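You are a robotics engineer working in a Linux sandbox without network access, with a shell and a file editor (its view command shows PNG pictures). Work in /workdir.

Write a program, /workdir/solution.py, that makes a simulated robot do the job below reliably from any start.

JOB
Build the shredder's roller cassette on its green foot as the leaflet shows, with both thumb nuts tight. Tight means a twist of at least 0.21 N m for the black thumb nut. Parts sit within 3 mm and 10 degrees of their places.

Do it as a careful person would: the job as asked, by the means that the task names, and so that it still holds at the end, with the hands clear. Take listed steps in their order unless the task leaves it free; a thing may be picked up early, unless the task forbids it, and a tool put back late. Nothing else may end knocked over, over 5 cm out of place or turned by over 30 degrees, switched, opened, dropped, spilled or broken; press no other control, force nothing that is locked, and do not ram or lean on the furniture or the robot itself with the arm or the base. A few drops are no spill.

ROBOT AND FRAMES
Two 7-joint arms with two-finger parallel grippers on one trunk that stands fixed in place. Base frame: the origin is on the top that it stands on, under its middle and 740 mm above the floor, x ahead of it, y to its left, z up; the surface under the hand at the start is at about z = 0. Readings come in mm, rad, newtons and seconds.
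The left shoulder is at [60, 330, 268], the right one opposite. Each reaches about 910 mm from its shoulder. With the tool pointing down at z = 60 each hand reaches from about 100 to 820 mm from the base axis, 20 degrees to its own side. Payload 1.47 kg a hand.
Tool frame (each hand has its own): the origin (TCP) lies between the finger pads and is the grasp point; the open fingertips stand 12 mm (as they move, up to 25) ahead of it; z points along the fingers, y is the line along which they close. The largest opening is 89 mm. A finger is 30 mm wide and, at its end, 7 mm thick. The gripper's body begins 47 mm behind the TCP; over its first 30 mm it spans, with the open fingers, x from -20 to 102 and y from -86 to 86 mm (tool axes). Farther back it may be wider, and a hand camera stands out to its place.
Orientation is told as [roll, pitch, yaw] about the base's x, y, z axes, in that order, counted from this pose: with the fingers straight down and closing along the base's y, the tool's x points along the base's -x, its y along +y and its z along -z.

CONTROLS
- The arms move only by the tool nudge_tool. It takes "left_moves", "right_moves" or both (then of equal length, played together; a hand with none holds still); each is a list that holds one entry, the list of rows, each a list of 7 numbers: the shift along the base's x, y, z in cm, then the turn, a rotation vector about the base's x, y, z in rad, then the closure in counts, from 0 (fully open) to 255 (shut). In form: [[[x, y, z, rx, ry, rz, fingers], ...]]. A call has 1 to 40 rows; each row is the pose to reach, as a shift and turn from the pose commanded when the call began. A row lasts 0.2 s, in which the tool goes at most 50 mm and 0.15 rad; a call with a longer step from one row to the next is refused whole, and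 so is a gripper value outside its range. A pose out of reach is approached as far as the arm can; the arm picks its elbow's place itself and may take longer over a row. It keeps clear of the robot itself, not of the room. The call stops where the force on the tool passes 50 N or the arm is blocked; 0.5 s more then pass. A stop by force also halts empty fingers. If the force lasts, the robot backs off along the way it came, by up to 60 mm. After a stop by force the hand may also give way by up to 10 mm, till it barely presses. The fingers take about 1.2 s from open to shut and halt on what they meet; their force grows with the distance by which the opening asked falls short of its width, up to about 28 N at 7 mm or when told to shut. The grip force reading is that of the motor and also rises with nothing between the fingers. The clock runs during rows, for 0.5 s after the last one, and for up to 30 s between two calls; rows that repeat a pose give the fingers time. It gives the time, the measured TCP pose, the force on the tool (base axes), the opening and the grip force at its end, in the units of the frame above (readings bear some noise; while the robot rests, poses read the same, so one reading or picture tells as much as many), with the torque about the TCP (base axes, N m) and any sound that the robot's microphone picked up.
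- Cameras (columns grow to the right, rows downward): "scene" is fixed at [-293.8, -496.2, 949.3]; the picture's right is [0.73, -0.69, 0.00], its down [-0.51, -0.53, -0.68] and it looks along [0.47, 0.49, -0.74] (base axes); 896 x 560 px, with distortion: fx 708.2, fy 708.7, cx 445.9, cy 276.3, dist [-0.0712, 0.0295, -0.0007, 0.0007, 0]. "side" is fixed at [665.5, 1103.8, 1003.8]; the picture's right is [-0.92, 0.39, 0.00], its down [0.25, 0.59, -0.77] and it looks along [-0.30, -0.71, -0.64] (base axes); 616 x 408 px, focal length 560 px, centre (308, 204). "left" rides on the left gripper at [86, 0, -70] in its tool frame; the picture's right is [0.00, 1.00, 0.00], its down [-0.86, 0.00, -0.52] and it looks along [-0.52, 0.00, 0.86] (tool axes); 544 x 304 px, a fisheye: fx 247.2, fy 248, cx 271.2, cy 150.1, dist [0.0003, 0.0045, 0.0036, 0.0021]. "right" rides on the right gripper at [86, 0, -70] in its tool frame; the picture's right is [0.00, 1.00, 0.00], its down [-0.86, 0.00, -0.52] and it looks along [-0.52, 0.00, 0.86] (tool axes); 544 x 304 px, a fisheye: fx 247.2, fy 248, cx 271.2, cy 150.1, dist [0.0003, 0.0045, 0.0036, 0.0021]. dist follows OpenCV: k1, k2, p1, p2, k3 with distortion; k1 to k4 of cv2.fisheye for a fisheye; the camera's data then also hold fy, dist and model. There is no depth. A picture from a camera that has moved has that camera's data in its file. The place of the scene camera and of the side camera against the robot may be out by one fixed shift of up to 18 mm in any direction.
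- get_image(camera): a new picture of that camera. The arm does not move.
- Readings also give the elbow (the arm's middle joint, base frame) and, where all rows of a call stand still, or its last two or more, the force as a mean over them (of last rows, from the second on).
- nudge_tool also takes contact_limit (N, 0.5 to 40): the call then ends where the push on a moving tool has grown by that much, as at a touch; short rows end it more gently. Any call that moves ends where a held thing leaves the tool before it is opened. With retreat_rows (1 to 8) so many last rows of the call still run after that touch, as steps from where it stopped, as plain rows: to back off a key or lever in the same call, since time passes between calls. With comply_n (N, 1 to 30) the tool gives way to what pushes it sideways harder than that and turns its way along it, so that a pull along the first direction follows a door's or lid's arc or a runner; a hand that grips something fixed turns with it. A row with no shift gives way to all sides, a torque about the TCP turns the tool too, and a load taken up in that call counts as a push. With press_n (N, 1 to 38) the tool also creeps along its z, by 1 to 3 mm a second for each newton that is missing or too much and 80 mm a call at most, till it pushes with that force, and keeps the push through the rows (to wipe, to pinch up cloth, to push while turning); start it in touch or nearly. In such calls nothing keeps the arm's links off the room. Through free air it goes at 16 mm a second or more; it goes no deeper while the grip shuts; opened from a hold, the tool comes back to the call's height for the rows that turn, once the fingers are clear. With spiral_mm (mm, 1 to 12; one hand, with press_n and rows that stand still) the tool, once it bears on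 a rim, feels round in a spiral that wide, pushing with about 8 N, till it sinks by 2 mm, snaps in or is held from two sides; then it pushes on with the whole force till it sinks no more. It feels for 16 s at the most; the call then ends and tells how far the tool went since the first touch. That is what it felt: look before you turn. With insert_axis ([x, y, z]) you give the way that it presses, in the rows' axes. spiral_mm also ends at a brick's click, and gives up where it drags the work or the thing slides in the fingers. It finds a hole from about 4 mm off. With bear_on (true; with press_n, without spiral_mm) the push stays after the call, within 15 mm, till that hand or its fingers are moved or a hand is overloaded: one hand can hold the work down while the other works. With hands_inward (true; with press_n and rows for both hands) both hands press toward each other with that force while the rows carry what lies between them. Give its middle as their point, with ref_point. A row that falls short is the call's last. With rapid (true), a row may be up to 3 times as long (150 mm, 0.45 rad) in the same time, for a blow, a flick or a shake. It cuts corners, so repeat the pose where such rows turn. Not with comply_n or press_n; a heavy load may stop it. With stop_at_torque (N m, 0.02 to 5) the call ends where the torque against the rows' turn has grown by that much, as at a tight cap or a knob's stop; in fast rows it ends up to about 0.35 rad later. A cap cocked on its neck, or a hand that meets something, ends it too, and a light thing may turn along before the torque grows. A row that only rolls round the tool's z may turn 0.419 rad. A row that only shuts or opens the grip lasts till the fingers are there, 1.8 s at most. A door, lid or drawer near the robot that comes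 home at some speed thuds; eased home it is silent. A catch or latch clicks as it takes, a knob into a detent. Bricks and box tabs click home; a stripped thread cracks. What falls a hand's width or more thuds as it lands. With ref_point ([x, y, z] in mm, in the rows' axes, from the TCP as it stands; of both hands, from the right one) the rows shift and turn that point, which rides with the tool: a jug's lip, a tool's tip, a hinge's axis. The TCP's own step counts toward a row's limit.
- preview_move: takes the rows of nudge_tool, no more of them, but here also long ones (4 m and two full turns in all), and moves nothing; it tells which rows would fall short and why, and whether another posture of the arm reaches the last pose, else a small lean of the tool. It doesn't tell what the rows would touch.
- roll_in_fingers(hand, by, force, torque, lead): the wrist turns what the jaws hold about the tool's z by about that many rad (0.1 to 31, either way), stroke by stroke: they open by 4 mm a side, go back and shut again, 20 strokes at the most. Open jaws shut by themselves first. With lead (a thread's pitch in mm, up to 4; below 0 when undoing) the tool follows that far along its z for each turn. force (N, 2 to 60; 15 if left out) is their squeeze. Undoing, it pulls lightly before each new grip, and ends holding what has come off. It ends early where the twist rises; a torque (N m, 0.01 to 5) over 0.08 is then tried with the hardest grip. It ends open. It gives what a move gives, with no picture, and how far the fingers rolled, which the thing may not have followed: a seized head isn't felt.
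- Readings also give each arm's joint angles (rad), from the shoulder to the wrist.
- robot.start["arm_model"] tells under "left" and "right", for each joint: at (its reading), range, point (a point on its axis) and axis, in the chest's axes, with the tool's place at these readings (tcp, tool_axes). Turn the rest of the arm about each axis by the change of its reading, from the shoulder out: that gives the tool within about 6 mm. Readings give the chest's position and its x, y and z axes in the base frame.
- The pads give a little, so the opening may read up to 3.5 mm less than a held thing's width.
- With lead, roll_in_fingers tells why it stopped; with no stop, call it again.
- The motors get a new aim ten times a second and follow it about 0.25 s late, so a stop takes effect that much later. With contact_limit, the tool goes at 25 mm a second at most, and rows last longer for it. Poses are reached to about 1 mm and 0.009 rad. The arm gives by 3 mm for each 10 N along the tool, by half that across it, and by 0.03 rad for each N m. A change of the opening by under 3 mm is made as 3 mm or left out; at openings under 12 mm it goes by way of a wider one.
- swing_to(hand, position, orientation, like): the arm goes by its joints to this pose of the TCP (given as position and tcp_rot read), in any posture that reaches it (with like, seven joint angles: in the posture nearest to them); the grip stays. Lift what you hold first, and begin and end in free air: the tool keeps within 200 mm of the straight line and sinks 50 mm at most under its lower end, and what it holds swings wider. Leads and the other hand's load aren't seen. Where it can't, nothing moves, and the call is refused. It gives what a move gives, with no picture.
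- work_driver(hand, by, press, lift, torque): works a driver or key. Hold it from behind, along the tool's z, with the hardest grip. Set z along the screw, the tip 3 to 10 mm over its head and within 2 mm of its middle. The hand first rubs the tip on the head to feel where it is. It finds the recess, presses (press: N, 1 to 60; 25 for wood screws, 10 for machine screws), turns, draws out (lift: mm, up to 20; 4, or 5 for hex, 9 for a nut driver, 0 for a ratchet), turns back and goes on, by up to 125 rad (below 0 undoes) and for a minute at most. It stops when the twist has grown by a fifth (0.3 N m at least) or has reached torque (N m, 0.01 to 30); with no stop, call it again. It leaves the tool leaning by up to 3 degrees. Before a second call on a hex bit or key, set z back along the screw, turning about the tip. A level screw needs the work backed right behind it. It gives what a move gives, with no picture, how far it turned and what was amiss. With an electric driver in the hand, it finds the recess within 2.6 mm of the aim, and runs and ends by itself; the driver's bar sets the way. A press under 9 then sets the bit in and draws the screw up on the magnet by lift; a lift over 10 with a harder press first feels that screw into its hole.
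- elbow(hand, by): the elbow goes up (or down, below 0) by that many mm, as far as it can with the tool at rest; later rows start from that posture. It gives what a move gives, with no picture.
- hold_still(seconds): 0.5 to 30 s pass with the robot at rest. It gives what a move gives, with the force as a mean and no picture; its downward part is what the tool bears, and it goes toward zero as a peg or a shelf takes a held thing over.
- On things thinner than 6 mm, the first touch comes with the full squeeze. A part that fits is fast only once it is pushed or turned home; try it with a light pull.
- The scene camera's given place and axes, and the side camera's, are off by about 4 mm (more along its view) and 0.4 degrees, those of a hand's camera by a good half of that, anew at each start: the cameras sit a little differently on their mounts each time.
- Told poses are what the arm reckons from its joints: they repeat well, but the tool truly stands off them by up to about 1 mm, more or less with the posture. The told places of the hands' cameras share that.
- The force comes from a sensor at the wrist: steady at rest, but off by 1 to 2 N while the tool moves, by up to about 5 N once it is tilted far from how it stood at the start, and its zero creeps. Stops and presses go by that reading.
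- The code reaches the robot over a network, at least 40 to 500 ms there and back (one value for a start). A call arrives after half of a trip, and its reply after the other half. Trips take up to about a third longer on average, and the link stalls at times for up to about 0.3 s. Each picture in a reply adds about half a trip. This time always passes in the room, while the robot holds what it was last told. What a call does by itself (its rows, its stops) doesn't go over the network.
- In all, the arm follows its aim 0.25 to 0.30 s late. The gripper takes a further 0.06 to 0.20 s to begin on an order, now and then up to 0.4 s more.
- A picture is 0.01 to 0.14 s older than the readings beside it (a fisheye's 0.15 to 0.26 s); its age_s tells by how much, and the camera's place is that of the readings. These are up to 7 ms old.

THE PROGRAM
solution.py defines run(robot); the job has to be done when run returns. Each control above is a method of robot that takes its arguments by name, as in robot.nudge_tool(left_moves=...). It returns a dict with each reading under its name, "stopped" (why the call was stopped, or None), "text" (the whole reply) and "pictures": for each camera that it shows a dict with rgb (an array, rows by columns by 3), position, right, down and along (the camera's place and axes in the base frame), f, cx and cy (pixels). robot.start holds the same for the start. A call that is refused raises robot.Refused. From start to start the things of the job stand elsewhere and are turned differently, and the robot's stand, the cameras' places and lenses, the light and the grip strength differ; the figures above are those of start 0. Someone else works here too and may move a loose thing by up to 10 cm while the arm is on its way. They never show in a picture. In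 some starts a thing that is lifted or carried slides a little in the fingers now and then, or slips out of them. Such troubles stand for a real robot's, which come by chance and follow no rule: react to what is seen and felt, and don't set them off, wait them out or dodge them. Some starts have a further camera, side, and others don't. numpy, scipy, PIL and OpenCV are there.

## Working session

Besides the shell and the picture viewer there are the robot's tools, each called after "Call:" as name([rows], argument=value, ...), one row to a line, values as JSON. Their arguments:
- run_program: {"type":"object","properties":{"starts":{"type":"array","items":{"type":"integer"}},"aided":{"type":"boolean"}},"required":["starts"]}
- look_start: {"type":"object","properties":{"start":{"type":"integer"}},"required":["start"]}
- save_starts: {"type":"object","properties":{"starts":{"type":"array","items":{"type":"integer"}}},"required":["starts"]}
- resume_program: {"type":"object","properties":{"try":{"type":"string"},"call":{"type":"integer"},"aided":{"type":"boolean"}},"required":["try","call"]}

Start 0 reads:
time: 0.0
left_position: [462.3, -3.9, 325.0]
left_tcp_rot: [0.002, 0.0, 0.0]
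left_contact_force: [0.0, 0.0, 0.0]
left_torque: [0.0, 0.0, 0.0]
left_opening: 88.7
left_gripper_force: 0.1
left_joint angles: [0.539, 0.155, 0.169, 1.576, -0.026, 1.414, -2.431]
left_elbow: [137.9, 272.9, 548.9]
right_position: [359.5, -291.9, 397.4]
right_tcp_rot: [0.0, 0.0, 0.0]
right_contact_force: [0.0, 0.0, 0.0]
right_torque: [0.0, 0.0, 0.0]
right_opening: 88.7
right_gripper_force: 0.0
right_joint angles: [1.306, -0.843, -0.644, 2.026, -0.48, 1.817, -2.424]
right_elbow: [40.9, -522.0, 494.1]
chest position: [-0.0, -0.1, 268.2]
chest axes: [[1.0, 0.0004, 0.0], [-0.0004, 1.0, 0.0], [0.0, 0.0, 1.0]]
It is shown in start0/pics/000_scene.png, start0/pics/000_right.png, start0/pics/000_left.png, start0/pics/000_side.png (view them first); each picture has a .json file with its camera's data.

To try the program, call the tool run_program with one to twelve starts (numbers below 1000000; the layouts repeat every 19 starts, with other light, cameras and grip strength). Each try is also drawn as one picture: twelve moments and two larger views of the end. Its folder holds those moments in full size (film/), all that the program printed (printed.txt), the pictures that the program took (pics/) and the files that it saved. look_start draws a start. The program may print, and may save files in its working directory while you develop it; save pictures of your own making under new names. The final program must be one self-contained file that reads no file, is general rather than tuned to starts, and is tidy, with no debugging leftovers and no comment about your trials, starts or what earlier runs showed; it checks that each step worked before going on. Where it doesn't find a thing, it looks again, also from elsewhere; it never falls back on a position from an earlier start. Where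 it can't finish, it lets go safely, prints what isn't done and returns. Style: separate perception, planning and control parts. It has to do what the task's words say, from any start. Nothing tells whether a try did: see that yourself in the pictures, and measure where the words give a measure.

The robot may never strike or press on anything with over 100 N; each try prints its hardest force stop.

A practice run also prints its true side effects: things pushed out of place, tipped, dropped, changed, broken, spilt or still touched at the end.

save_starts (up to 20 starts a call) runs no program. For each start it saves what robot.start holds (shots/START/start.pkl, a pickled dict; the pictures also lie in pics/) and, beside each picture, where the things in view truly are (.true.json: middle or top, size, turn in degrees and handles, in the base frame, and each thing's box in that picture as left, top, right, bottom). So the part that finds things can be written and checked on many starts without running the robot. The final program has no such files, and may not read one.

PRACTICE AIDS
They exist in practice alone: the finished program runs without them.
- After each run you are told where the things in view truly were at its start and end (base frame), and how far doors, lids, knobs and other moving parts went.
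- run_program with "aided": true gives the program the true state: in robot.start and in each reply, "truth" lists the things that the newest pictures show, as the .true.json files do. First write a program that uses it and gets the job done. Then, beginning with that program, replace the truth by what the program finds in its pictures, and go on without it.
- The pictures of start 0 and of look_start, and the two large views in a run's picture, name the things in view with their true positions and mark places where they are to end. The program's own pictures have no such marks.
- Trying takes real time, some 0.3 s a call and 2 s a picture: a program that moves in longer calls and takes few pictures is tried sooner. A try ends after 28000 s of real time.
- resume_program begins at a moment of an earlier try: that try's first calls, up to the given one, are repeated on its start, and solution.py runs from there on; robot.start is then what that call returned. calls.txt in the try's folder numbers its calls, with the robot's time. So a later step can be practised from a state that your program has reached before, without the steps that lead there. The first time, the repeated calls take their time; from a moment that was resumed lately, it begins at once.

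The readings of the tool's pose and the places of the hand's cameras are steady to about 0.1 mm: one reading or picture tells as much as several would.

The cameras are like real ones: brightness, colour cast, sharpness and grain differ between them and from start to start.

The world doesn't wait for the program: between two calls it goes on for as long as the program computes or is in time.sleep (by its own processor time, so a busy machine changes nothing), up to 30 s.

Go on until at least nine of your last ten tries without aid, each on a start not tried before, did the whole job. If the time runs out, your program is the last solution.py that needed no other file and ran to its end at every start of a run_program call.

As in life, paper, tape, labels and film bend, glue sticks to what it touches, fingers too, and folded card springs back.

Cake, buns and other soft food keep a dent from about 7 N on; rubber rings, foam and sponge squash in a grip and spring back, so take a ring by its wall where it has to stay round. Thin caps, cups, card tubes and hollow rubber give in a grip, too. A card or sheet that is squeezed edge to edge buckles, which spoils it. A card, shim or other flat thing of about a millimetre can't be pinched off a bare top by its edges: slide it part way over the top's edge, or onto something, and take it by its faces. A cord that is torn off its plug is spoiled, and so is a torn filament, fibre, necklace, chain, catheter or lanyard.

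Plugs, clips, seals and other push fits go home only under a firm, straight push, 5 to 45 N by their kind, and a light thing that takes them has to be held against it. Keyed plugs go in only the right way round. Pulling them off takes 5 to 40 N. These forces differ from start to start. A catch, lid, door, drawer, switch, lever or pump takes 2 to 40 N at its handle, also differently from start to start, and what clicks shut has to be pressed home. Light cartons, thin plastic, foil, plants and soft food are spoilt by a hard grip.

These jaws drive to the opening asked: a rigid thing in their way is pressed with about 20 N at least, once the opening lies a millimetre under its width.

```bash
cd /workdir; ls -laR . | head -60; cat start0/pics/*.json; nproc; free -g; python3 -V
```

```text
.:
total 16
drwxr-xr-x  4 agent agent 4096 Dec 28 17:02 .
drwxr-xr-x 22 root  root  4096 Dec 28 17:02 ..
drwxr-xr-x  2 agent agent 4096 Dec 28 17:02 pics
drwxr-xr-x  3 agent agent 4096 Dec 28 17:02 start0

./pics:
total 8
drwxr-xr-x 2 agent agent 4096 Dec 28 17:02 .
drwxr-xr-x 4 agent agent 4096 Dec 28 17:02 ..

./start0:
total 12
drwxr-xr-x 3 agent agent 4096 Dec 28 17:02 .
drwxr-xr-x 4 agent agent 4096 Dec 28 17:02 ..
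drwxr-xr-x 2 agent agent 4096 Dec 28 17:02 pics

./start0/pics:
total 1628
drwxr-xr-x 2 agent agent   4096 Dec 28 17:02 .
drwxr-xr-x 3 agent agent   4096 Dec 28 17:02 ..
-rw-r--r-- 1 agent agent    266 Jan  1  1970 000_left.json
-rw-r--r-- 1 agent agent 257440 Jan  1  1970 000_left.png
-rw-r--r-- 1 agent agent    265 Jan  1  1970 000_right.json
-rw-r--r-- 1 agent agent 257914 Jan  1  1970 000_right.png
-rw-r--r-- 1 agent agent    275 Jan  1  1970 000_scene.json
-rw-r--r-- 1 agent agent 772852 Jan  1  1970 000_scene.png
-rw-r--r-- 1 agent agent    197 Jan  1  1970 000_side.json
-rw-r--r-- 1 agent agent 349783 Jan  1  1970 000_side.png
{"position": [376.8, -3.5, 395.1], "right": [0.0001, 1.0, 0.0015], "down": [0.8561, -0.0009, 0.5168], "along": [0.5168, 0.0012, -0.8561], "f": 247.2, "cx": 271.2, "cy": 150.1, "fy": 248.0, "dist": [0.0003, 0.0045, 0.0036, 0.0021], "model": "fisheye", "age_s": 0.226}{"position": [274.5, -291.2, 468.2], "right": [-0.0001, 1.0, 0.0003], "down": [0.856, -0.0001, 0.517], "along": [0.517, 0.0003, -0.856], "f": 247.2, "cx": 271.2, "cy": 150.1, "fy": 248.0, "dist": [0.0003, 0.0045, 0.0036, 0.0021], "model": "fisheye", "age_s": 0.194}{"position": [-293.8, -496.2, 949.3], "right": [0.726, -0.6877, 0.0], "down": [-0.5062, -0.5344, -0.6769], "along": [0.4655, 0.4914, -0.7361], "f": 708.2, "cx": 445.9, "cy": 276.3, "fy": 708.7, "dist": [-0.0712, 0.0295, -0.0007, 0.0007, 0], "model": "radial", "age_s": 0.112}{"position": [665.5, 1103.8, 1003.8], "right": [-0.9203, 0.3913, 0.0], "down": [0.2514, 0.5914, -0.7662], "along": [-0.2998, -0.7051, -0.6426], "f": 560.5, "cx": 308.0, "cy": 204.0, "age_s": 0.108}2
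               total        used        free      shared  buff/cache   available
Mem:               3           0           3           0           0           3
Swap:              0           0           0
Python 3.13.15
```

View /workdir/start0/pics/000_scene.png

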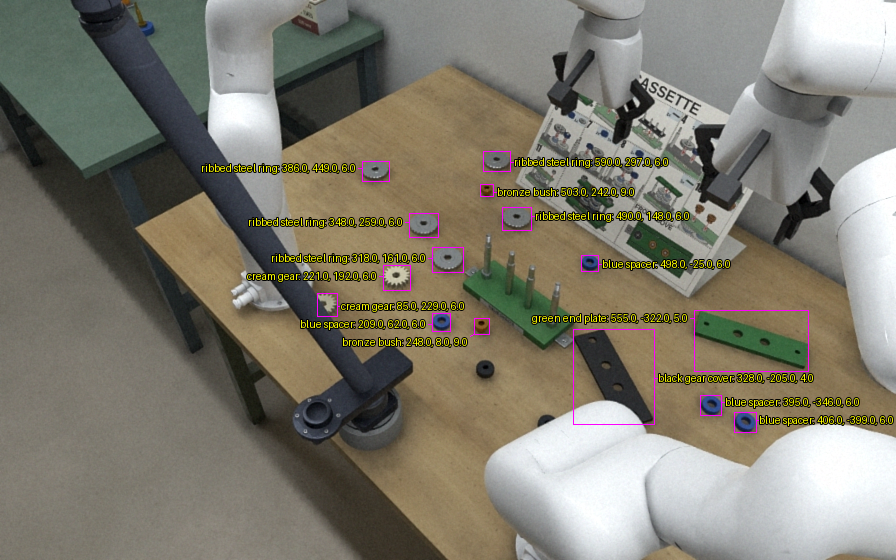

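View /workdir/start0/pics/000_left.png

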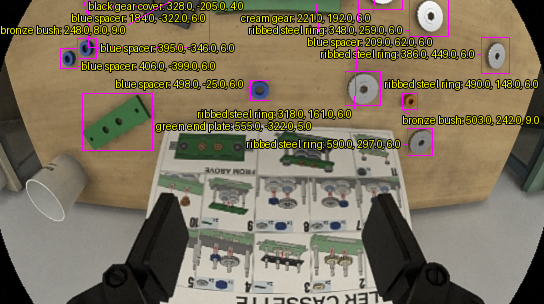

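View /workdir/start0/pics/000_right.png

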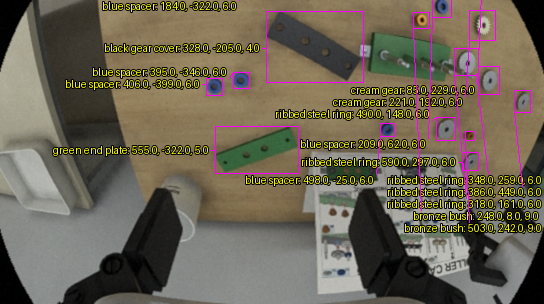

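View /workdir/start0/pics/000_side.png

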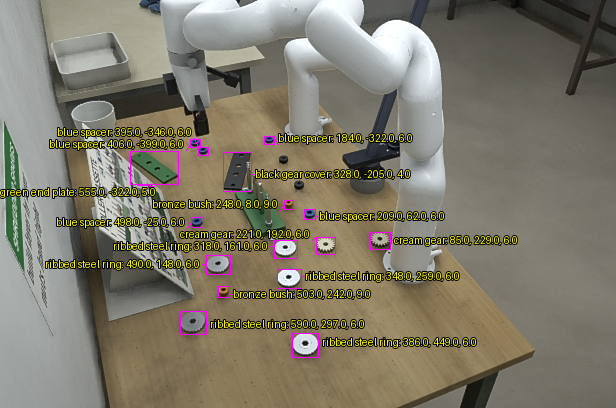

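Call:
save_starts(starts=[0,1,2,3,4,5,6,7,8,9,10,11,12,13,14,15,16,17,18])

```text
shots/0: start.pkl, pics/000_scene.true.json, pics/000_right.true.json, pics/000_left.true.json, pics/000_side.true.json
shots/1: start.pkl, pics/000_scene.true.json, pics/000_right.true.json, pics/000_left.true.json, pics/000_side.true.json
shots/2: start.pkl, pics/000_scene.true.json, pics/000_right.true.json, pics/000_left.true.json, pics/000_side.true.json
shots/3: start.pkl, pics/000_scene.true.json, pics/000_right.true.json, pics/000_left.true.json, pics/000_side.true.json
shots/4: start.pkl, pics/000_scene.true.json, pics/000_right.true.json, pics/000_left.true.json, pics/000_side.true.json
shots/5: start.pkl, pics/000_scene.true.json, pics/000_right.true.json, pics/000_left.true.json, pics/000_side.true.json
shots/6: start.pkl, pics/000_scene.true.json, pics/000_right.true.json, pics/000_left.true.json, pics/000_side.true.json
shots/7: start.pkl, pics/000_scene.true.json, pics/000_right.true.json, pics/000_left.true.json, pics/000_side.true.json
shots/8: start.pkl, pics/000_scene.true.json, pics/000_right.true.json, pics/000_left.true.json, pics/000_side.true.json
shots/9: start.pkl, pics/000_scene.true.json, pics/000_right.true.json, pics/000_left.true.json, pics/000_side.true.json
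shots/10: start.pkl, pics/000_scene.true.json, pics/000_right.true.json, pics/000_left.true.json, pics/000_side.true.json
shots/11: start.pkl, pics/000_scene.true.json, pics/000_right.true.json, pics/000_left.true.json, pics/000_side.true.json
shots/12: start.pkl, pics/000_scene.true.json, pics/000_right.true.json, pics/000_left.true.json, pics/000_side.true.json
shots/13: start.pkl, pics/000_scene.true.json, pics/000_right.true.json, pics/000_left.true.json, pics/000_side.true.json
shots/14: start.pkl, pics/000_scene.true.json, pics/000_right.true.json, pics/000_left.true.json, pics/000_side.true.json
shots/15: start.pkl, pics/000_scene.true.json, pics/000_right.true.json, pics/000_left.true.json, pics/000_side.true.json
shots/16: start.pkl, pics/000_scene.true.json, pics/000_right.true.json, pics/000_left.true.json, pics/000_side.true.json
shots/17: start.pkl, pics/000_scene.true.json, pics/000_right.true.json, pics/000_left.true.json, pics/000_side.true.json
shots/18: start.pkl, pics/000_scene.true.json, pics/000_right.true.json, pics/000_left.true.json, pics/000_side.true.json
```

```bash
cd /workdir; ls shots/0 shots/0/pics; python3 -c "
import json,pickle
for t in json.load(open('shots/0/pics/000_scene.true.json')): print(t)
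s=pickle.load(open('shots/0/start.pkl','rb'))
for k,v in s.items():
    if k!='pictures': print(k,':',v)
print({k:{a:(b if a!='rgb' else b.shape) for a,b in v.items()} for k,v in s['pictures'].items()})
"; pip list 2>/dev/null; which gcc g++ cc
```

```text
shots/0:
pics
start.pkl

shots/0/pics:
000_left.json
000_left.png
000_left.true.json
000_right.json
000_right.png
000_right.true.json
000_scene.json
000_scene.png
000_scene.true.json
000_side.json
000_side.png
000_side.true.json
time_s
things
stopped : None
text : time: 0.0
left_position: [462.3, -3.9, 325.0]
left_tcp_rot: [0.002, 0.0, 0.0]
left_contact_force: [0.0, 0.0, 0.0]
left_torque: [0.0, 0.0, 0.0]
left_opening: 88.7
left_gripper_force: 0.1
left_joint angles: [0.539, 0.155, 0.169, 1.576, -0.026, 1.414, -2.431]
left_elbow: [137.9, 272.9, 548.9]
right_position: [359.5, -291.9, 397.4]
right_tcp_rot: [0.0, 0.0, 0.0]
right_contact_force: [0.0, 0.0, 0.0]
right_torque: [0.0, 0.0, 0.0]
right_opening: 88.7
right_gripper_force: 0.0
right_joint angles: [1.306, -0.843, -0.644, 2.026, -0.48, 1.817, -2.424]
right_elbow: [40.9, -522.0, 494.1]
chest position: [-0.0, -0.1, 268.2]
chest axes: [[1.0, 0.0004, 0.0], [-0.0004, 1.0, 0.0], [0.0, 0.0, 1.0]]
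time : 0.0
left_position : [462.3, -3.9, 325.0]
left_tcp_rot : [0.002, 0.0, 0.0]
left_contact_force : [0.0, 0.0, 0.0]
left_torque : [0.0, 0.0, 0.0]
left_opening : 88.7
left_gripper_force : 0.1
left_joint angles : [0.539, 0.155, 0.169, 1.576, -0.026, 1.414, -2.431]
left_elbow : [137.9, 272.9, 548.9]
right_position : [359.5, -291.9, 397.4]
right_tcp_rot : [0.0, 0.0, 0.0]
right_contact_force : [0.0, 0.0, 0.0]
right_torque : [0.0, 0.0, 0.0]
right_opening : 88.7
right_gripper_force : 0.0
right_joint angles : [1.306, -0.843, -0.644, 2.026, -0.48, 1.817, -2.424]
right_elbow : [40.9, -522.0, 494.1]
chest position : [-0.0, -0.1, 268.2]
chest axes : [[1.0, 0.0004, 0.0], [-0.0004, 1.0, 0.0], [0.0, 0.0, 1.0]]
arm_model : {'left': {'at': [0.54018, 0.15533, 0.16965, 1.57603, -0.02688, 1.41372, -2.43055], 'range': [[-3.05433, 3.05433], [-2.02458, 2.05949], [-3.05433, 3.05433], [-0.05236, 3.15905], [-3.05433, 3.05433], [-1.65806, 3.10669], [-3.05433, 3.05433]], 'point': [[60.0, 330.0, 0.0], [60.0, 330.0, 0.0], [98.9, 306.7, 289.5], [138.2, 272.8, 281.5], [404.8, 45.4, 304.0], [404.8, 45.4, 304.0], [462.3, -4.2, 206.9]], 'axis': [[0.0, 0.0, -1.0], [0.5143, 0.8576, 0.0], [-0.1327, 0.0796, -0.988], [0.65, 0.7595, -0.0261], [-0.7476, 0.6452, 0.1577], [0.6534, 0.757, 0.0005], [0.0007, -0.0012, 1.0]], 'slides': [False, False, False, False, False, False, False], 'tcp': [462.2, -4.0, 57.1], 'tool_axes': [[-1.0, 0.0012, 0.0007], [0.0012, 1.0, 0.0012], [-0.0007, 0.0012, -1.0]]}, 'right': {'at': [1.3062, -0.8423, -0.64438, 2.02615, -0.47979, 1.81636, -2.42426], 'range': [[-3.05433, 3.05433], [-2.02458, 2.05949], [-3.05433, 3.05433], [-0.05236, 3.15905], [-3.05433, 3.05433], [-1.65806, 3.10669], [-3.05433, 3.05433]], 'point': [[60.0, -330.0, 0.0], [60.0, -330.0, 0.0], [2.8, -541.0, 195.1], [40.6, -522.3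, 226.4], [302.0, -342.0, 376.3], [302.0, -342.0, 376.3], [359.3, -292.1, 279.3]], 'axis': [[0.0, 0.0, 1.0], [-0.9652, 0.2615, 0.0], [-0.1951, -0.7202, 0.6658], [-0.6671, 0.5951, 0.4482], [0.7315, 0.6371, 0.2429], [-0.6569, 0.754, 0.0005], [-0.0005, 0.0002, -1.0]], 'slides': [False, False, False, False, False, False, False], 'tcp': [359.2, -292.1, 129.5], 'tool_axes': [[-1.0, 0.0006, 0.0005], [0.0006, 1.0, 0.0002], [-0.0005, 0.0002, -1.0]]}}
{'scene': {'position': array([-293.8, -496.2,  949.3]), 'right': array([ 0.726 , -0.6877,  0.    ]), 'down': array([-0.5062, -0.5344, -0.6769]), 'along': array([ 0.4655,  0.4914, -0.7361]), 'f': 708.2, 'cx': 445.9, 'cy': 276.3, 'fy': 708.7, 'dist': array([-0.0712,  0.0295, -0.0007,  0.0007,  0.    ]), 'model': 'radial', 'age_s': 0.112, 'rgb': (560, 896, 3)}, 'right': {'position': array([ 274.5, -291.2,  468.2]), 'right': array([-1.e-04,  1.e+00,  3.e-04]), 'down': array([ 8.56e-01, -1.00e-04,  5.17e-01]), 'along': array([ 5.17e-01,  3.00e-04, -8.56e-01]), 'f': 247.2, 'cx': 271.2, 'cy': 150.1, 'fy': 248.0, 'dist': array([0.0003, 0.0045, 0.0036, 0.0021]), 'model': 'fisheye', 'age_s': 0.194, 'rgb': (304, 544, 3)}, 'left': {'position': array([376.8,  -3.5, 395.1]), 'right': array([1.0e-04, 1.0e+00, 1.5e-03]), 'down': array([ 0.8561, -0.0009,  0.5168]), 'along': array([ 0.5168,  0.0012, -0.8561]), 'f': 247.2, 'cx': 271.2, 'cy': 150.1, 'fy': 248.0, 'dist': array([0.0003, 0.0045, 0.0036, 0.0021]), 'model': 'fisheye', 'age_s': 0.226, 'rgb': (304, 544, 3)}, 'side': {'position': array([ 665.5, 1103.8, 1003.8]), 'right': array([-0.9203,  0.3913,  0.    ]), 'down': array([ 0.2514,  0.5914, -0.7662]), 'along': array([-0.2998, -0.7051, -0.6426]), 'f': 560.5, 'cx': 308.0, 'cy': 204.0, 'age_s': 0.108, 'rgb': (408, 616, 3)}}which: no gcc in (/usr/local/sbin:/usr/local/bin:/usr/sbin:/usr/bin:/sbin:/bin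)
which: no g++ in (/usr/local/sbin:/usr/local/bin:/usr/sbin:/usr/bin:/sbin:/bin)
which: no cc in (/usr/local/sbin:/usr/local/bin:/usr/sbin:/usr/bin:/sbin:/bin)
```

```bash
cd /workdir; python3 -c "
import json,pickle
for c in ['scene','left','right','side']:
  print(c)
  for t in json.load(open(f'shots/0/pics/000_{c}.true.json'))['things']: print(t)
"; python3 -c "
import cv2,scipy,numpy,PIL;print(cv2.__version__,scipy.__version__,numpy.__version__,PIL.__version__)
import pkgutil; print([m.name for m in pkgutil.iter_modules() if 'site-packages' in str(m.module_finder)])"
```

```text
scene
{'name': 'cream gear', 'centre': [85.0, 229.0, 6.0], 'size': [49.0, 48.0, 12.0], 'yaw': -28.0, 'tilt': 0, 'foot_top_z': [0.0, 12.0], 'box': [317, 293, 337, 316]}
{'name': 'cream gear', 'centre': [221.0, 192.0, 6.0], 'size': [49.0, 48.0, 12.0], 'yaw': 31.0, 'tilt': 0, 'foot_top_z': [0.0, 12.0], 'box': [383, 265, 410, 290]}
{'name': 'black gear cover', 'centre': [328.0, -205.0, 4.0], 'size': [180.0, 54.0, 8.0], 'yaw': 63.0, 'tilt': 0, 'foot_top_z': [0.0, 8.0], 'box': [573, 329, 654, 424]}
{'name': 'ribbed steel ring', 'centre': [348.0, 259.0, 6.0], 'size': [55.0, 55.0, 11.0], 'yaw': 106.0, 'tilt': 0, 'foot_top_z': [0.0, 11.0], 'box': [409, 213, 438, 237]}
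{'name': 'blue spacer', 'centre': [406.0, -399.0, 6.0], 'size': [29.0, 29.0, 11.0], 'yaw': 70.0, 'tilt': 0, 'foot_top_z': [0.0, 11.0], 'box': [734, 412, 756, 432]}
{'name': 'ribbed steel ring', 'centre': [490.0, 148.0, 6.0], 'size': [55.0, 55.0, 11.0], 'yaw': -27.0, 'tilt': 0, 'foot_top_z': [0.0, 11.0], 'box': [502, 207, 531, 230]}
{'name': 'blue spacer', 'centre': [209.0, 62.0, 6.0], 'size': [29.0, 29.0, 11.0], 'yaw': 166.0, 'tilt': 0, 'foot_top_z': [0.0, 11.0], 'box': [432, 313, 450, 331]}
{'name': 'ribbed steel ring', 'centre': [386.0, 449.0, 6.0], 'size': [55.0, 55.0, 11.0], 'yaw': 128.0, 'tilt': 0, 'foot_top_z': [0.0, 11.0], 'box': [362, 161, 389, 181]}
{'name': 'blue spacer', 'centre': [498.0, -25.0, 6.0], 'size': [29.0, 29.0, 11.0], 'yaw': 37.0, 'tilt': 0, 'foot_top_z': [0.0, 11.0], 'box': [581, 255, 598, 271]}
{'name': 'ribbed steel ring', 'centre': [318.0, 161.0, 6.0], 'size': [55.0, 55.0, 11.0], 'yaw': 164.0, 'tilt': 0, 'foot_top_z': [0.0, 11.0], 'box': [432, 247, 463, 272]}
{'name': 'blue spacer', 'centre': [395.0, -346.0, 6.0], 'size': [29.0, 29.0, 11.0], 'yaw': -3.0, 'tilt': 0, 'foot_top_z': [0.0, 11.0], 'box': [700, 395, 721, 415]}
{'name': 'ribbed steel ring', 'centre': [590.0, 297.0, 6.0], 'size': [55.0, 55.0, 11.0], 'yaw': -157.0, 'tilt': 0, 'foot_top_z': [0.0, 11.0], 'box': [483, 151, 510, 171]}
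{'name': 'blue spacer', 'centre': [184.0, -322.0, 6.0], 'size': [29.0, 29.0, 11.0], 'yaw': -58.0, 'tilt': 0, 'foot_top_z': [0.0, 11.0]}
{'name': 'green end plate', 'centre': [555.0, -322.0, 5.0], 'size': [180.0, 50.0, 10.0], 'yaw': -67.0, 'tilt': 0, 'foot_top_z': [0.0, 10.0], 'box': [694, 310, 808, 371]}
{'name': 'bronze bush', 'centre': [248.0, 8.0, 9.0], 'size': [24.0, 24.0, 18.0], 'yaw': 155.0, 'tilt': 0, 'foot_top_z': [0.0, 18.0], 'box': [474, 318, 489, 334]}
{'name': 'bronze bush', 'centre': [503.0, 242.0, 9.0], 'size': [24.0, 24.0, 18.0], 'yaw': 34.0, 'tilt': 0, 'foot_top_z': [0.0, 18.0], 'box': [480, 184, 493, 196]}
left
{'name': 'cream gear', 'centre': [85.0, 229.0, 6.0], 'size': [49.0, 48.0, 12.0], 'yaw': -28.0, 'tilt': 0, 'foot_top_z': [0.0, 12.0]}
{'name': 'cream gear', 'centre': [221.0, 192.0, 6.0], 'size': [49.0, 48.0, 12.0], 'yaw': 31.0, 'tilt': 0, 'foot_top_z': [0.0, 12.0], 'box': [377, -85, 423, -43]}
{'name': 'black gear cover', 'centre': [328.0, -205.0, 4.0], 'size': [180.0, 54.0, 8.0], 'yaw': 63.0, 'tilt': 0, 'foot_top_z': [0.0, 8.0], 'box': [88, -54, 209, 47]}
{'name': 'ribbed steel ring', 'centre': [348.0, 259.0, 6.0], 'size': [55.0, 55.0, 11.0], 'yaw': 106.0, 'tilt': 0, 'foot_top_z': [0.0, 11.0], 'box': [409, -5, 448, 36]}
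{'name': 'blue spacer', 'centre': [406.0, -399.0, 6.0], 'size': [29.0, 29.0, 11.0], 'yaw': 70.0, 'tilt': 0, 'foot_top_z': [0.0, 11.0], 'box': [60, 48, 77, 68]}
{'name': 'ribbed steel ring', 'centre': [490.0, 148.0, 6.0], 'size': [55.0, 55.0, 11.0], 'yaw': -27.0, 'tilt': 0, 'foot_top_z': [0.0, 11.0], 'box': [345, 71, 380, 105]}
{'name': 'blue spacer', 'centre': [209.0, 62.0, 6.0], 'size': [29.0, 29.0, 11.0], 'yaw': 166.0, 'tilt': 0, 'foot_top_z': [0.0, 11.0], 'box': [307, -97, 332, -75]}
{'name': 'ribbed steel ring', 'centre': [386.0, 449.0, 6.0], 'size': [55.0, 55.0, 11.0], 'yaw': 128.0, 'tilt': 0, 'foot_top_z': [0.0, 11.0], 'box': [481, 37, 509, 73]}
{'name': 'blue spacer', 'centre': [498.0, -25.0, 6.0], 'size': [29.0, 29.0, 11.0], 'yaw': 37.0, 'tilt': 0, 'foot_top_z': [0.0, 11.0], 'box': [250, 80, 269, 100]}
{'name': 'ribbed steel ring', 'centre': [318.0, 161.0, 6.0], 'size': [55.0, 55.0, 11.0], 'yaw': 164.0, 'tilt': 0, 'foot_top_z': [0.0, 11.0], 'box': [358, -34, 402, 9]}
{'name': 'blue spacer', 'centre': [395.0, -346.0, 6.0], 'size': [29.0, 29.0, 11.0], 'yaw': -3.0, 'tilt': 0, 'foot_top_z': [0.0, 11.0], 'box': [77, 38, 96, 58]}
{'name': 'ribbed steel ring', 'centre': [590.0, 297.0, 6.0], 'size': [55.0, 55.0, 11.0], 'yaw': -157.0, 'tilt': 0, 'foot_top_z': [0.0, 11.0], 'box': [407, 128, 432, 155]}
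{'name': 'blue spacer', 'centre': [184.0, -322.0, 6.0], 'size': [29.0, 29.0, 11.0], 'yaw': -58.0, 'tilt': 0, 'foot_top_z': [0.0, 11.0], 'box': [71, -81, 102, -50]}
{'name': 'green end plate', 'centre': [555.0, -322.0, 5.0], 'size': [180.0, 50.0, 10.0], 'yaw': -67.0, 'tilt': 0, 'foot_top_z': [0.0, 10.0], 'box': [82, 93, 152, 150]}
{'name': 'bronze bush', 'centre': [248.0, 8.0, 9.0], 'size': [24.0, 24.0, 18.0], 'yaw': 155.0, 'tilt': 0, 'foot_top_z': [0.0, 18.0], 'box': [273, -75, 291, -58]}
{'name': 'bronze bush', 'centre': [503.0, 242.0, 9.0], 'size': [24.0, 24.0, 18.0], 'yaw': 34.0, 'tilt': 0, 'foot_top_z': [0.0, 18.0], 'box': [402, 93, 417, 109]}
right
{'name': 'cream gear', 'centre': [85.0, 229.0, 6.0], 'size': [49.0, 48.0, 12.0], 'yaw': -28.0, 'tilt': 0, 'foot_top_z': [0.0, 12.0], 'box': [481, -46, 514, -7]}
{'name': 'cream gear', 'centre': [221.0, 192.0, 6.0], 'size': [49.0, 48.0, 12.0], 'yaw': 31.0, 'tilt': 0, 'foot_top_z': [0.0, 12.0], 'box': [469, 10, 495, 40]}
{'name': 'black gear cover', 'centre': [328.0, -205.0, 4.0], 'size': [180.0, 54.0, 8.0], 'yaw': 63.0, 'tilt': 0, 'foot_top_z': [0.0, 8.0], 'box': [266, 11, 363, 82]}
{'name': 'ribbed steel ring', 'centre': [348.0, 259.0, 6.0], 'size': [55.0, 55.0, 11.0], 'yaw': 106.0, 'tilt': 0, 'foot_top_z': [0.0, 11.0], 'box': [478, 66, 499, 94]}
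{'name': 'blue spacer', 'centre': [406.0, -399.0, 6.0], 'size': [29.0, 29.0, 11.0], 'yaw': 70.0, 'tilt': 0, 'foot_top_z': [0.0, 11.0], 'box': [206, 78, 222, 95]}
{'name': 'ribbed steel ring', 'centre': [490.0, 148.0, 6.0], 'size': [55.0, 55.0, 11.0], 'yaw': -27.0, 'tilt': 0, 'foot_top_z': [0.0, 11.0], 'box': [436, 117, 455, 140]}
{'name': 'blue spacer', 'centre': [209.0, 62.0, 6.0], 'size': [29.0, 29.0, 11.0], 'yaw': 166.0, 'tilt': 0, 'foot_top_z': [0.0, 11.0], 'box': [432, -3, 451, 17]}
{'name': 'ribbed steel ring', 'centre': [386.0, 449.0, 6.0], 'size': [55.0, 55.0, 11.0], 'yaw': 128.0, 'tilt': 0, 'foot_top_z': [0.0, 11.0], 'box': [514, 90, 530, 112]}
{'name': 'blue spacer', 'centre': [498.0, -25.0, 6.0], 'size': [29.0, 29.0, 11.0], 'yaw': 37.0, 'tilt': 0, 'foot_top_z': [0.0, 11.0], 'box': [380, 123, 394, 136]}
{'name': 'ribbed steel ring', 'centre': [318.0, 161.0, 6.0], 'size': [55.0, 55.0, 11.0], 'yaw': 164.0, 'tilt': 0, 'foot_top_z': [0.0, 11.0], 'box': [454, 48, 478, 75]}
{'name': 'blue spacer', 'centre': [395.0, -346.0, 6.0], 'size': [29.0, 29.0, 11.0], 'yaw': -3.0, 'tilt': 0, 'foot_top_z': [0.0, 11.0], 'box': [233, 72, 249, 88]}
{'name': 'ribbed steel ring', 'centre': [590.0, 297.0, 6.0], 'size': [55.0, 55.0, 11.0], 'yaw': -157.0, 'tilt': 0, 'foot_top_z': [0.0, 11.0], 'box': [462, 152, 478, 170]}
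{'name': 'blue spacer', 'centre': [184.0, -322.0, 6.0], 'size': [29.0, 29.0, 11.0], 'yaw': -58.0, 'tilt': 0, 'foot_top_z': [0.0, 11.0], 'box': [243, -39, 260, -22]}
{'name': 'green end plate', 'centre': [555.0, -322.0, 5.0], 'size': [180.0, 50.0, 10.0], 'yaw': -67.0, 'tilt': 0, 'foot_top_z': [0.0, 10.0], 'box': [215, 126, 298, 173]}
{'name': 'bronze bush', 'centre': [248.0, 8.0, 9.0], 'size': [24.0, 24.0, 18.0], 'yaw': 155.0, 'tilt': 0, 'foot_top_z': [0.0, 18.0], 'box': [413, 12, 429, 28]}
{'name': 'bronze bush', 'centre': [503.0, 242.0, 9.0], 'size': [24.0, 24.0, 18.0], 'yaw': 34.0, 'tilt': 0, 'foot_top_z': [0.0, 18.0], 'box': [465, 131, 474, 140]}
side
{'name': 'cream gear', 'centre': [85.0, 229.0, 6.0], 'size': [49.0, 48.0, 12.0], 'yaw': -28.0, 'tilt': 0, 'foot_top_z': [0.0, 12.0], 'box': [370, 232, 390, 249]}
{'name': 'cream gear', 'centre': [221.0, 192.0, 6.0], 'size': [49.0, 48.0, 12.0], 'yaw': 31.0, 'tilt': 0, 'foot_top_z': [0.0, 12.0], 'box': [316, 237, 335, 254]}
{'name': 'black gear cover', 'centre': [328.0, -205.0, 4.0], 'size': [180.0, 54.0, 8.0], 'yaw': 63.0, 'tilt': 0, 'foot_top_z': [0.0, 8.0], 'box': [223, 152, 251, 191]}
{'name': 'ribbed steel ring', 'centre': [348.0, 259.0, 6.0], 'size': [55.0, 55.0, 11.0], 'yaw': 106.0, 'tilt': 0, 'foot_top_z': [0.0, 11.0], 'box': [277, 269, 301, 288]}
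{'name': 'blue spacer', 'centre': [406.0, -399.0, 6.0], 'size': [29.0, 29.0, 11.0], 'yaw': 70.0, 'tilt': 0, 'foot_top_z': [0.0, 11.0], 'box': [190, 139, 200, 147]}
{'name': 'ribbed steel ring', 'centre': [490.0, 148.0, 6.0], 'size': [55.0, 55.0, 11.0], 'yaw': -27.0, 'tilt': 0, 'foot_top_z': [0.0, 11.0], 'box': [206, 255, 230, 274]}
{'name': 'blue spacer', 'centre': [209.0, 62.0, 6.0], 'size': [29.0, 29.0, 11.0], 'yaw': 166.0, 'tilt': 0, 'foot_top_z': [0.0, 11.0], 'box': [304, 209, 315, 219]}
{'name': 'ribbed steel ring', 'centre': [386.0, 449.0, 6.0], 'size': [55.0, 55.0, 11.0], 'yaw': 128.0, 'tilt': 0, 'foot_top_z': [0.0, 11.0], 'box': [292, 333, 318, 357]}
{'name': 'blue spacer', 'centre': [498.0, -25.0, 6.0], 'size': [29.0, 29.0, 11.0], 'yaw': 37.0, 'tilt': 0, 'foot_top_z': [0.0, 11.0], 'box': [191, 217, 203, 227]}
{'name': 'ribbed steel ring', 'centre': [318.0, 161.0, 6.0], 'size': [55.0, 55.0, 11.0], 'yaw': 164.0, 'tilt': 0, 'foot_top_z': [0.0, 11.0], 'box': [274, 240, 297, 258]}
{'name': 'blue spacer', 'centre': [395.0, -346.0, 6.0], 'size': [29.0, 29.0, 11.0], 'yaw': -3.0, 'tilt': 0, 'foot_top_z': [0.0, 11.0], 'box': [198, 147, 208, 155]}
{'name': 'ribbed steel ring', 'centre': [590.0, 297.0, 6.0], 'size': [55.0, 55.0, 11.0], 'yaw': -157.0, 'tilt': 0, 'foot_top_z': [0.0, 11.0], 'box': [180, 311, 206, 334]}
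{'name': 'blue spacer', 'centre': [184.0, -322.0, 6.0], 'size': [29.0, 29.0, 11.0], 'yaw': -58.0, 'tilt': 0, 'foot_top_z': [0.0, 11.0], 'box': [264, 136, 274, 144]}
{'name': 'green end plate', 'centre': [555.0, -322.0, 5.0], 'size': [180.0, 50.0, 10.0], 'yaw': -67.0, 'tilt': 0, 'foot_top_z': [0.0, 10.0], 'box': [130, 151, 178, 184]}
{'name': 'bronze bush', 'centre': [248.0, 8.0, 9.0], 'size': [24.0, 24.0, 18.0], 'yaw': 155.0, 'tilt': 0, 'foot_top_z': [0.0, 18.0], 'box': [284, 200, 293, 209]}
{'name': 'bronze bush', 'centre': [503.0, 242.0, 9.0], 'size': [24.0, 24.0, 18.0], 'yaw': 34.0, 'tilt': 0, 'foot_top_z': [0.0, 18.0], 'box': [218, 286, 229, 297]}
4.12.0 1.16.1 2.3.5 12.3.0
['OpenGL', 'PIL', 'absl', 'etils', 'fsspec', 'glfw', 'importlib_resources', 'mujoco', 'numpy', 'scipy', 'typing_extensions', 'zipp']
```

```bash
cd /workdir; mkdir -p tmp; python3 -c "
from PIL import Image
im=Image.open('shots/0/pics/000_scene.png').crop((490,50,780,310)).resize((1450,1300),Image.LANCZOS); im.save('tmp/a.png')
im=Image.open('shots/0/pics/000_scene.png').crop((300,140,700,440)).resize((1600,1200),Image.LANCZOS); im.save('tmp/b.png')
"
```

```text
(no output)
```

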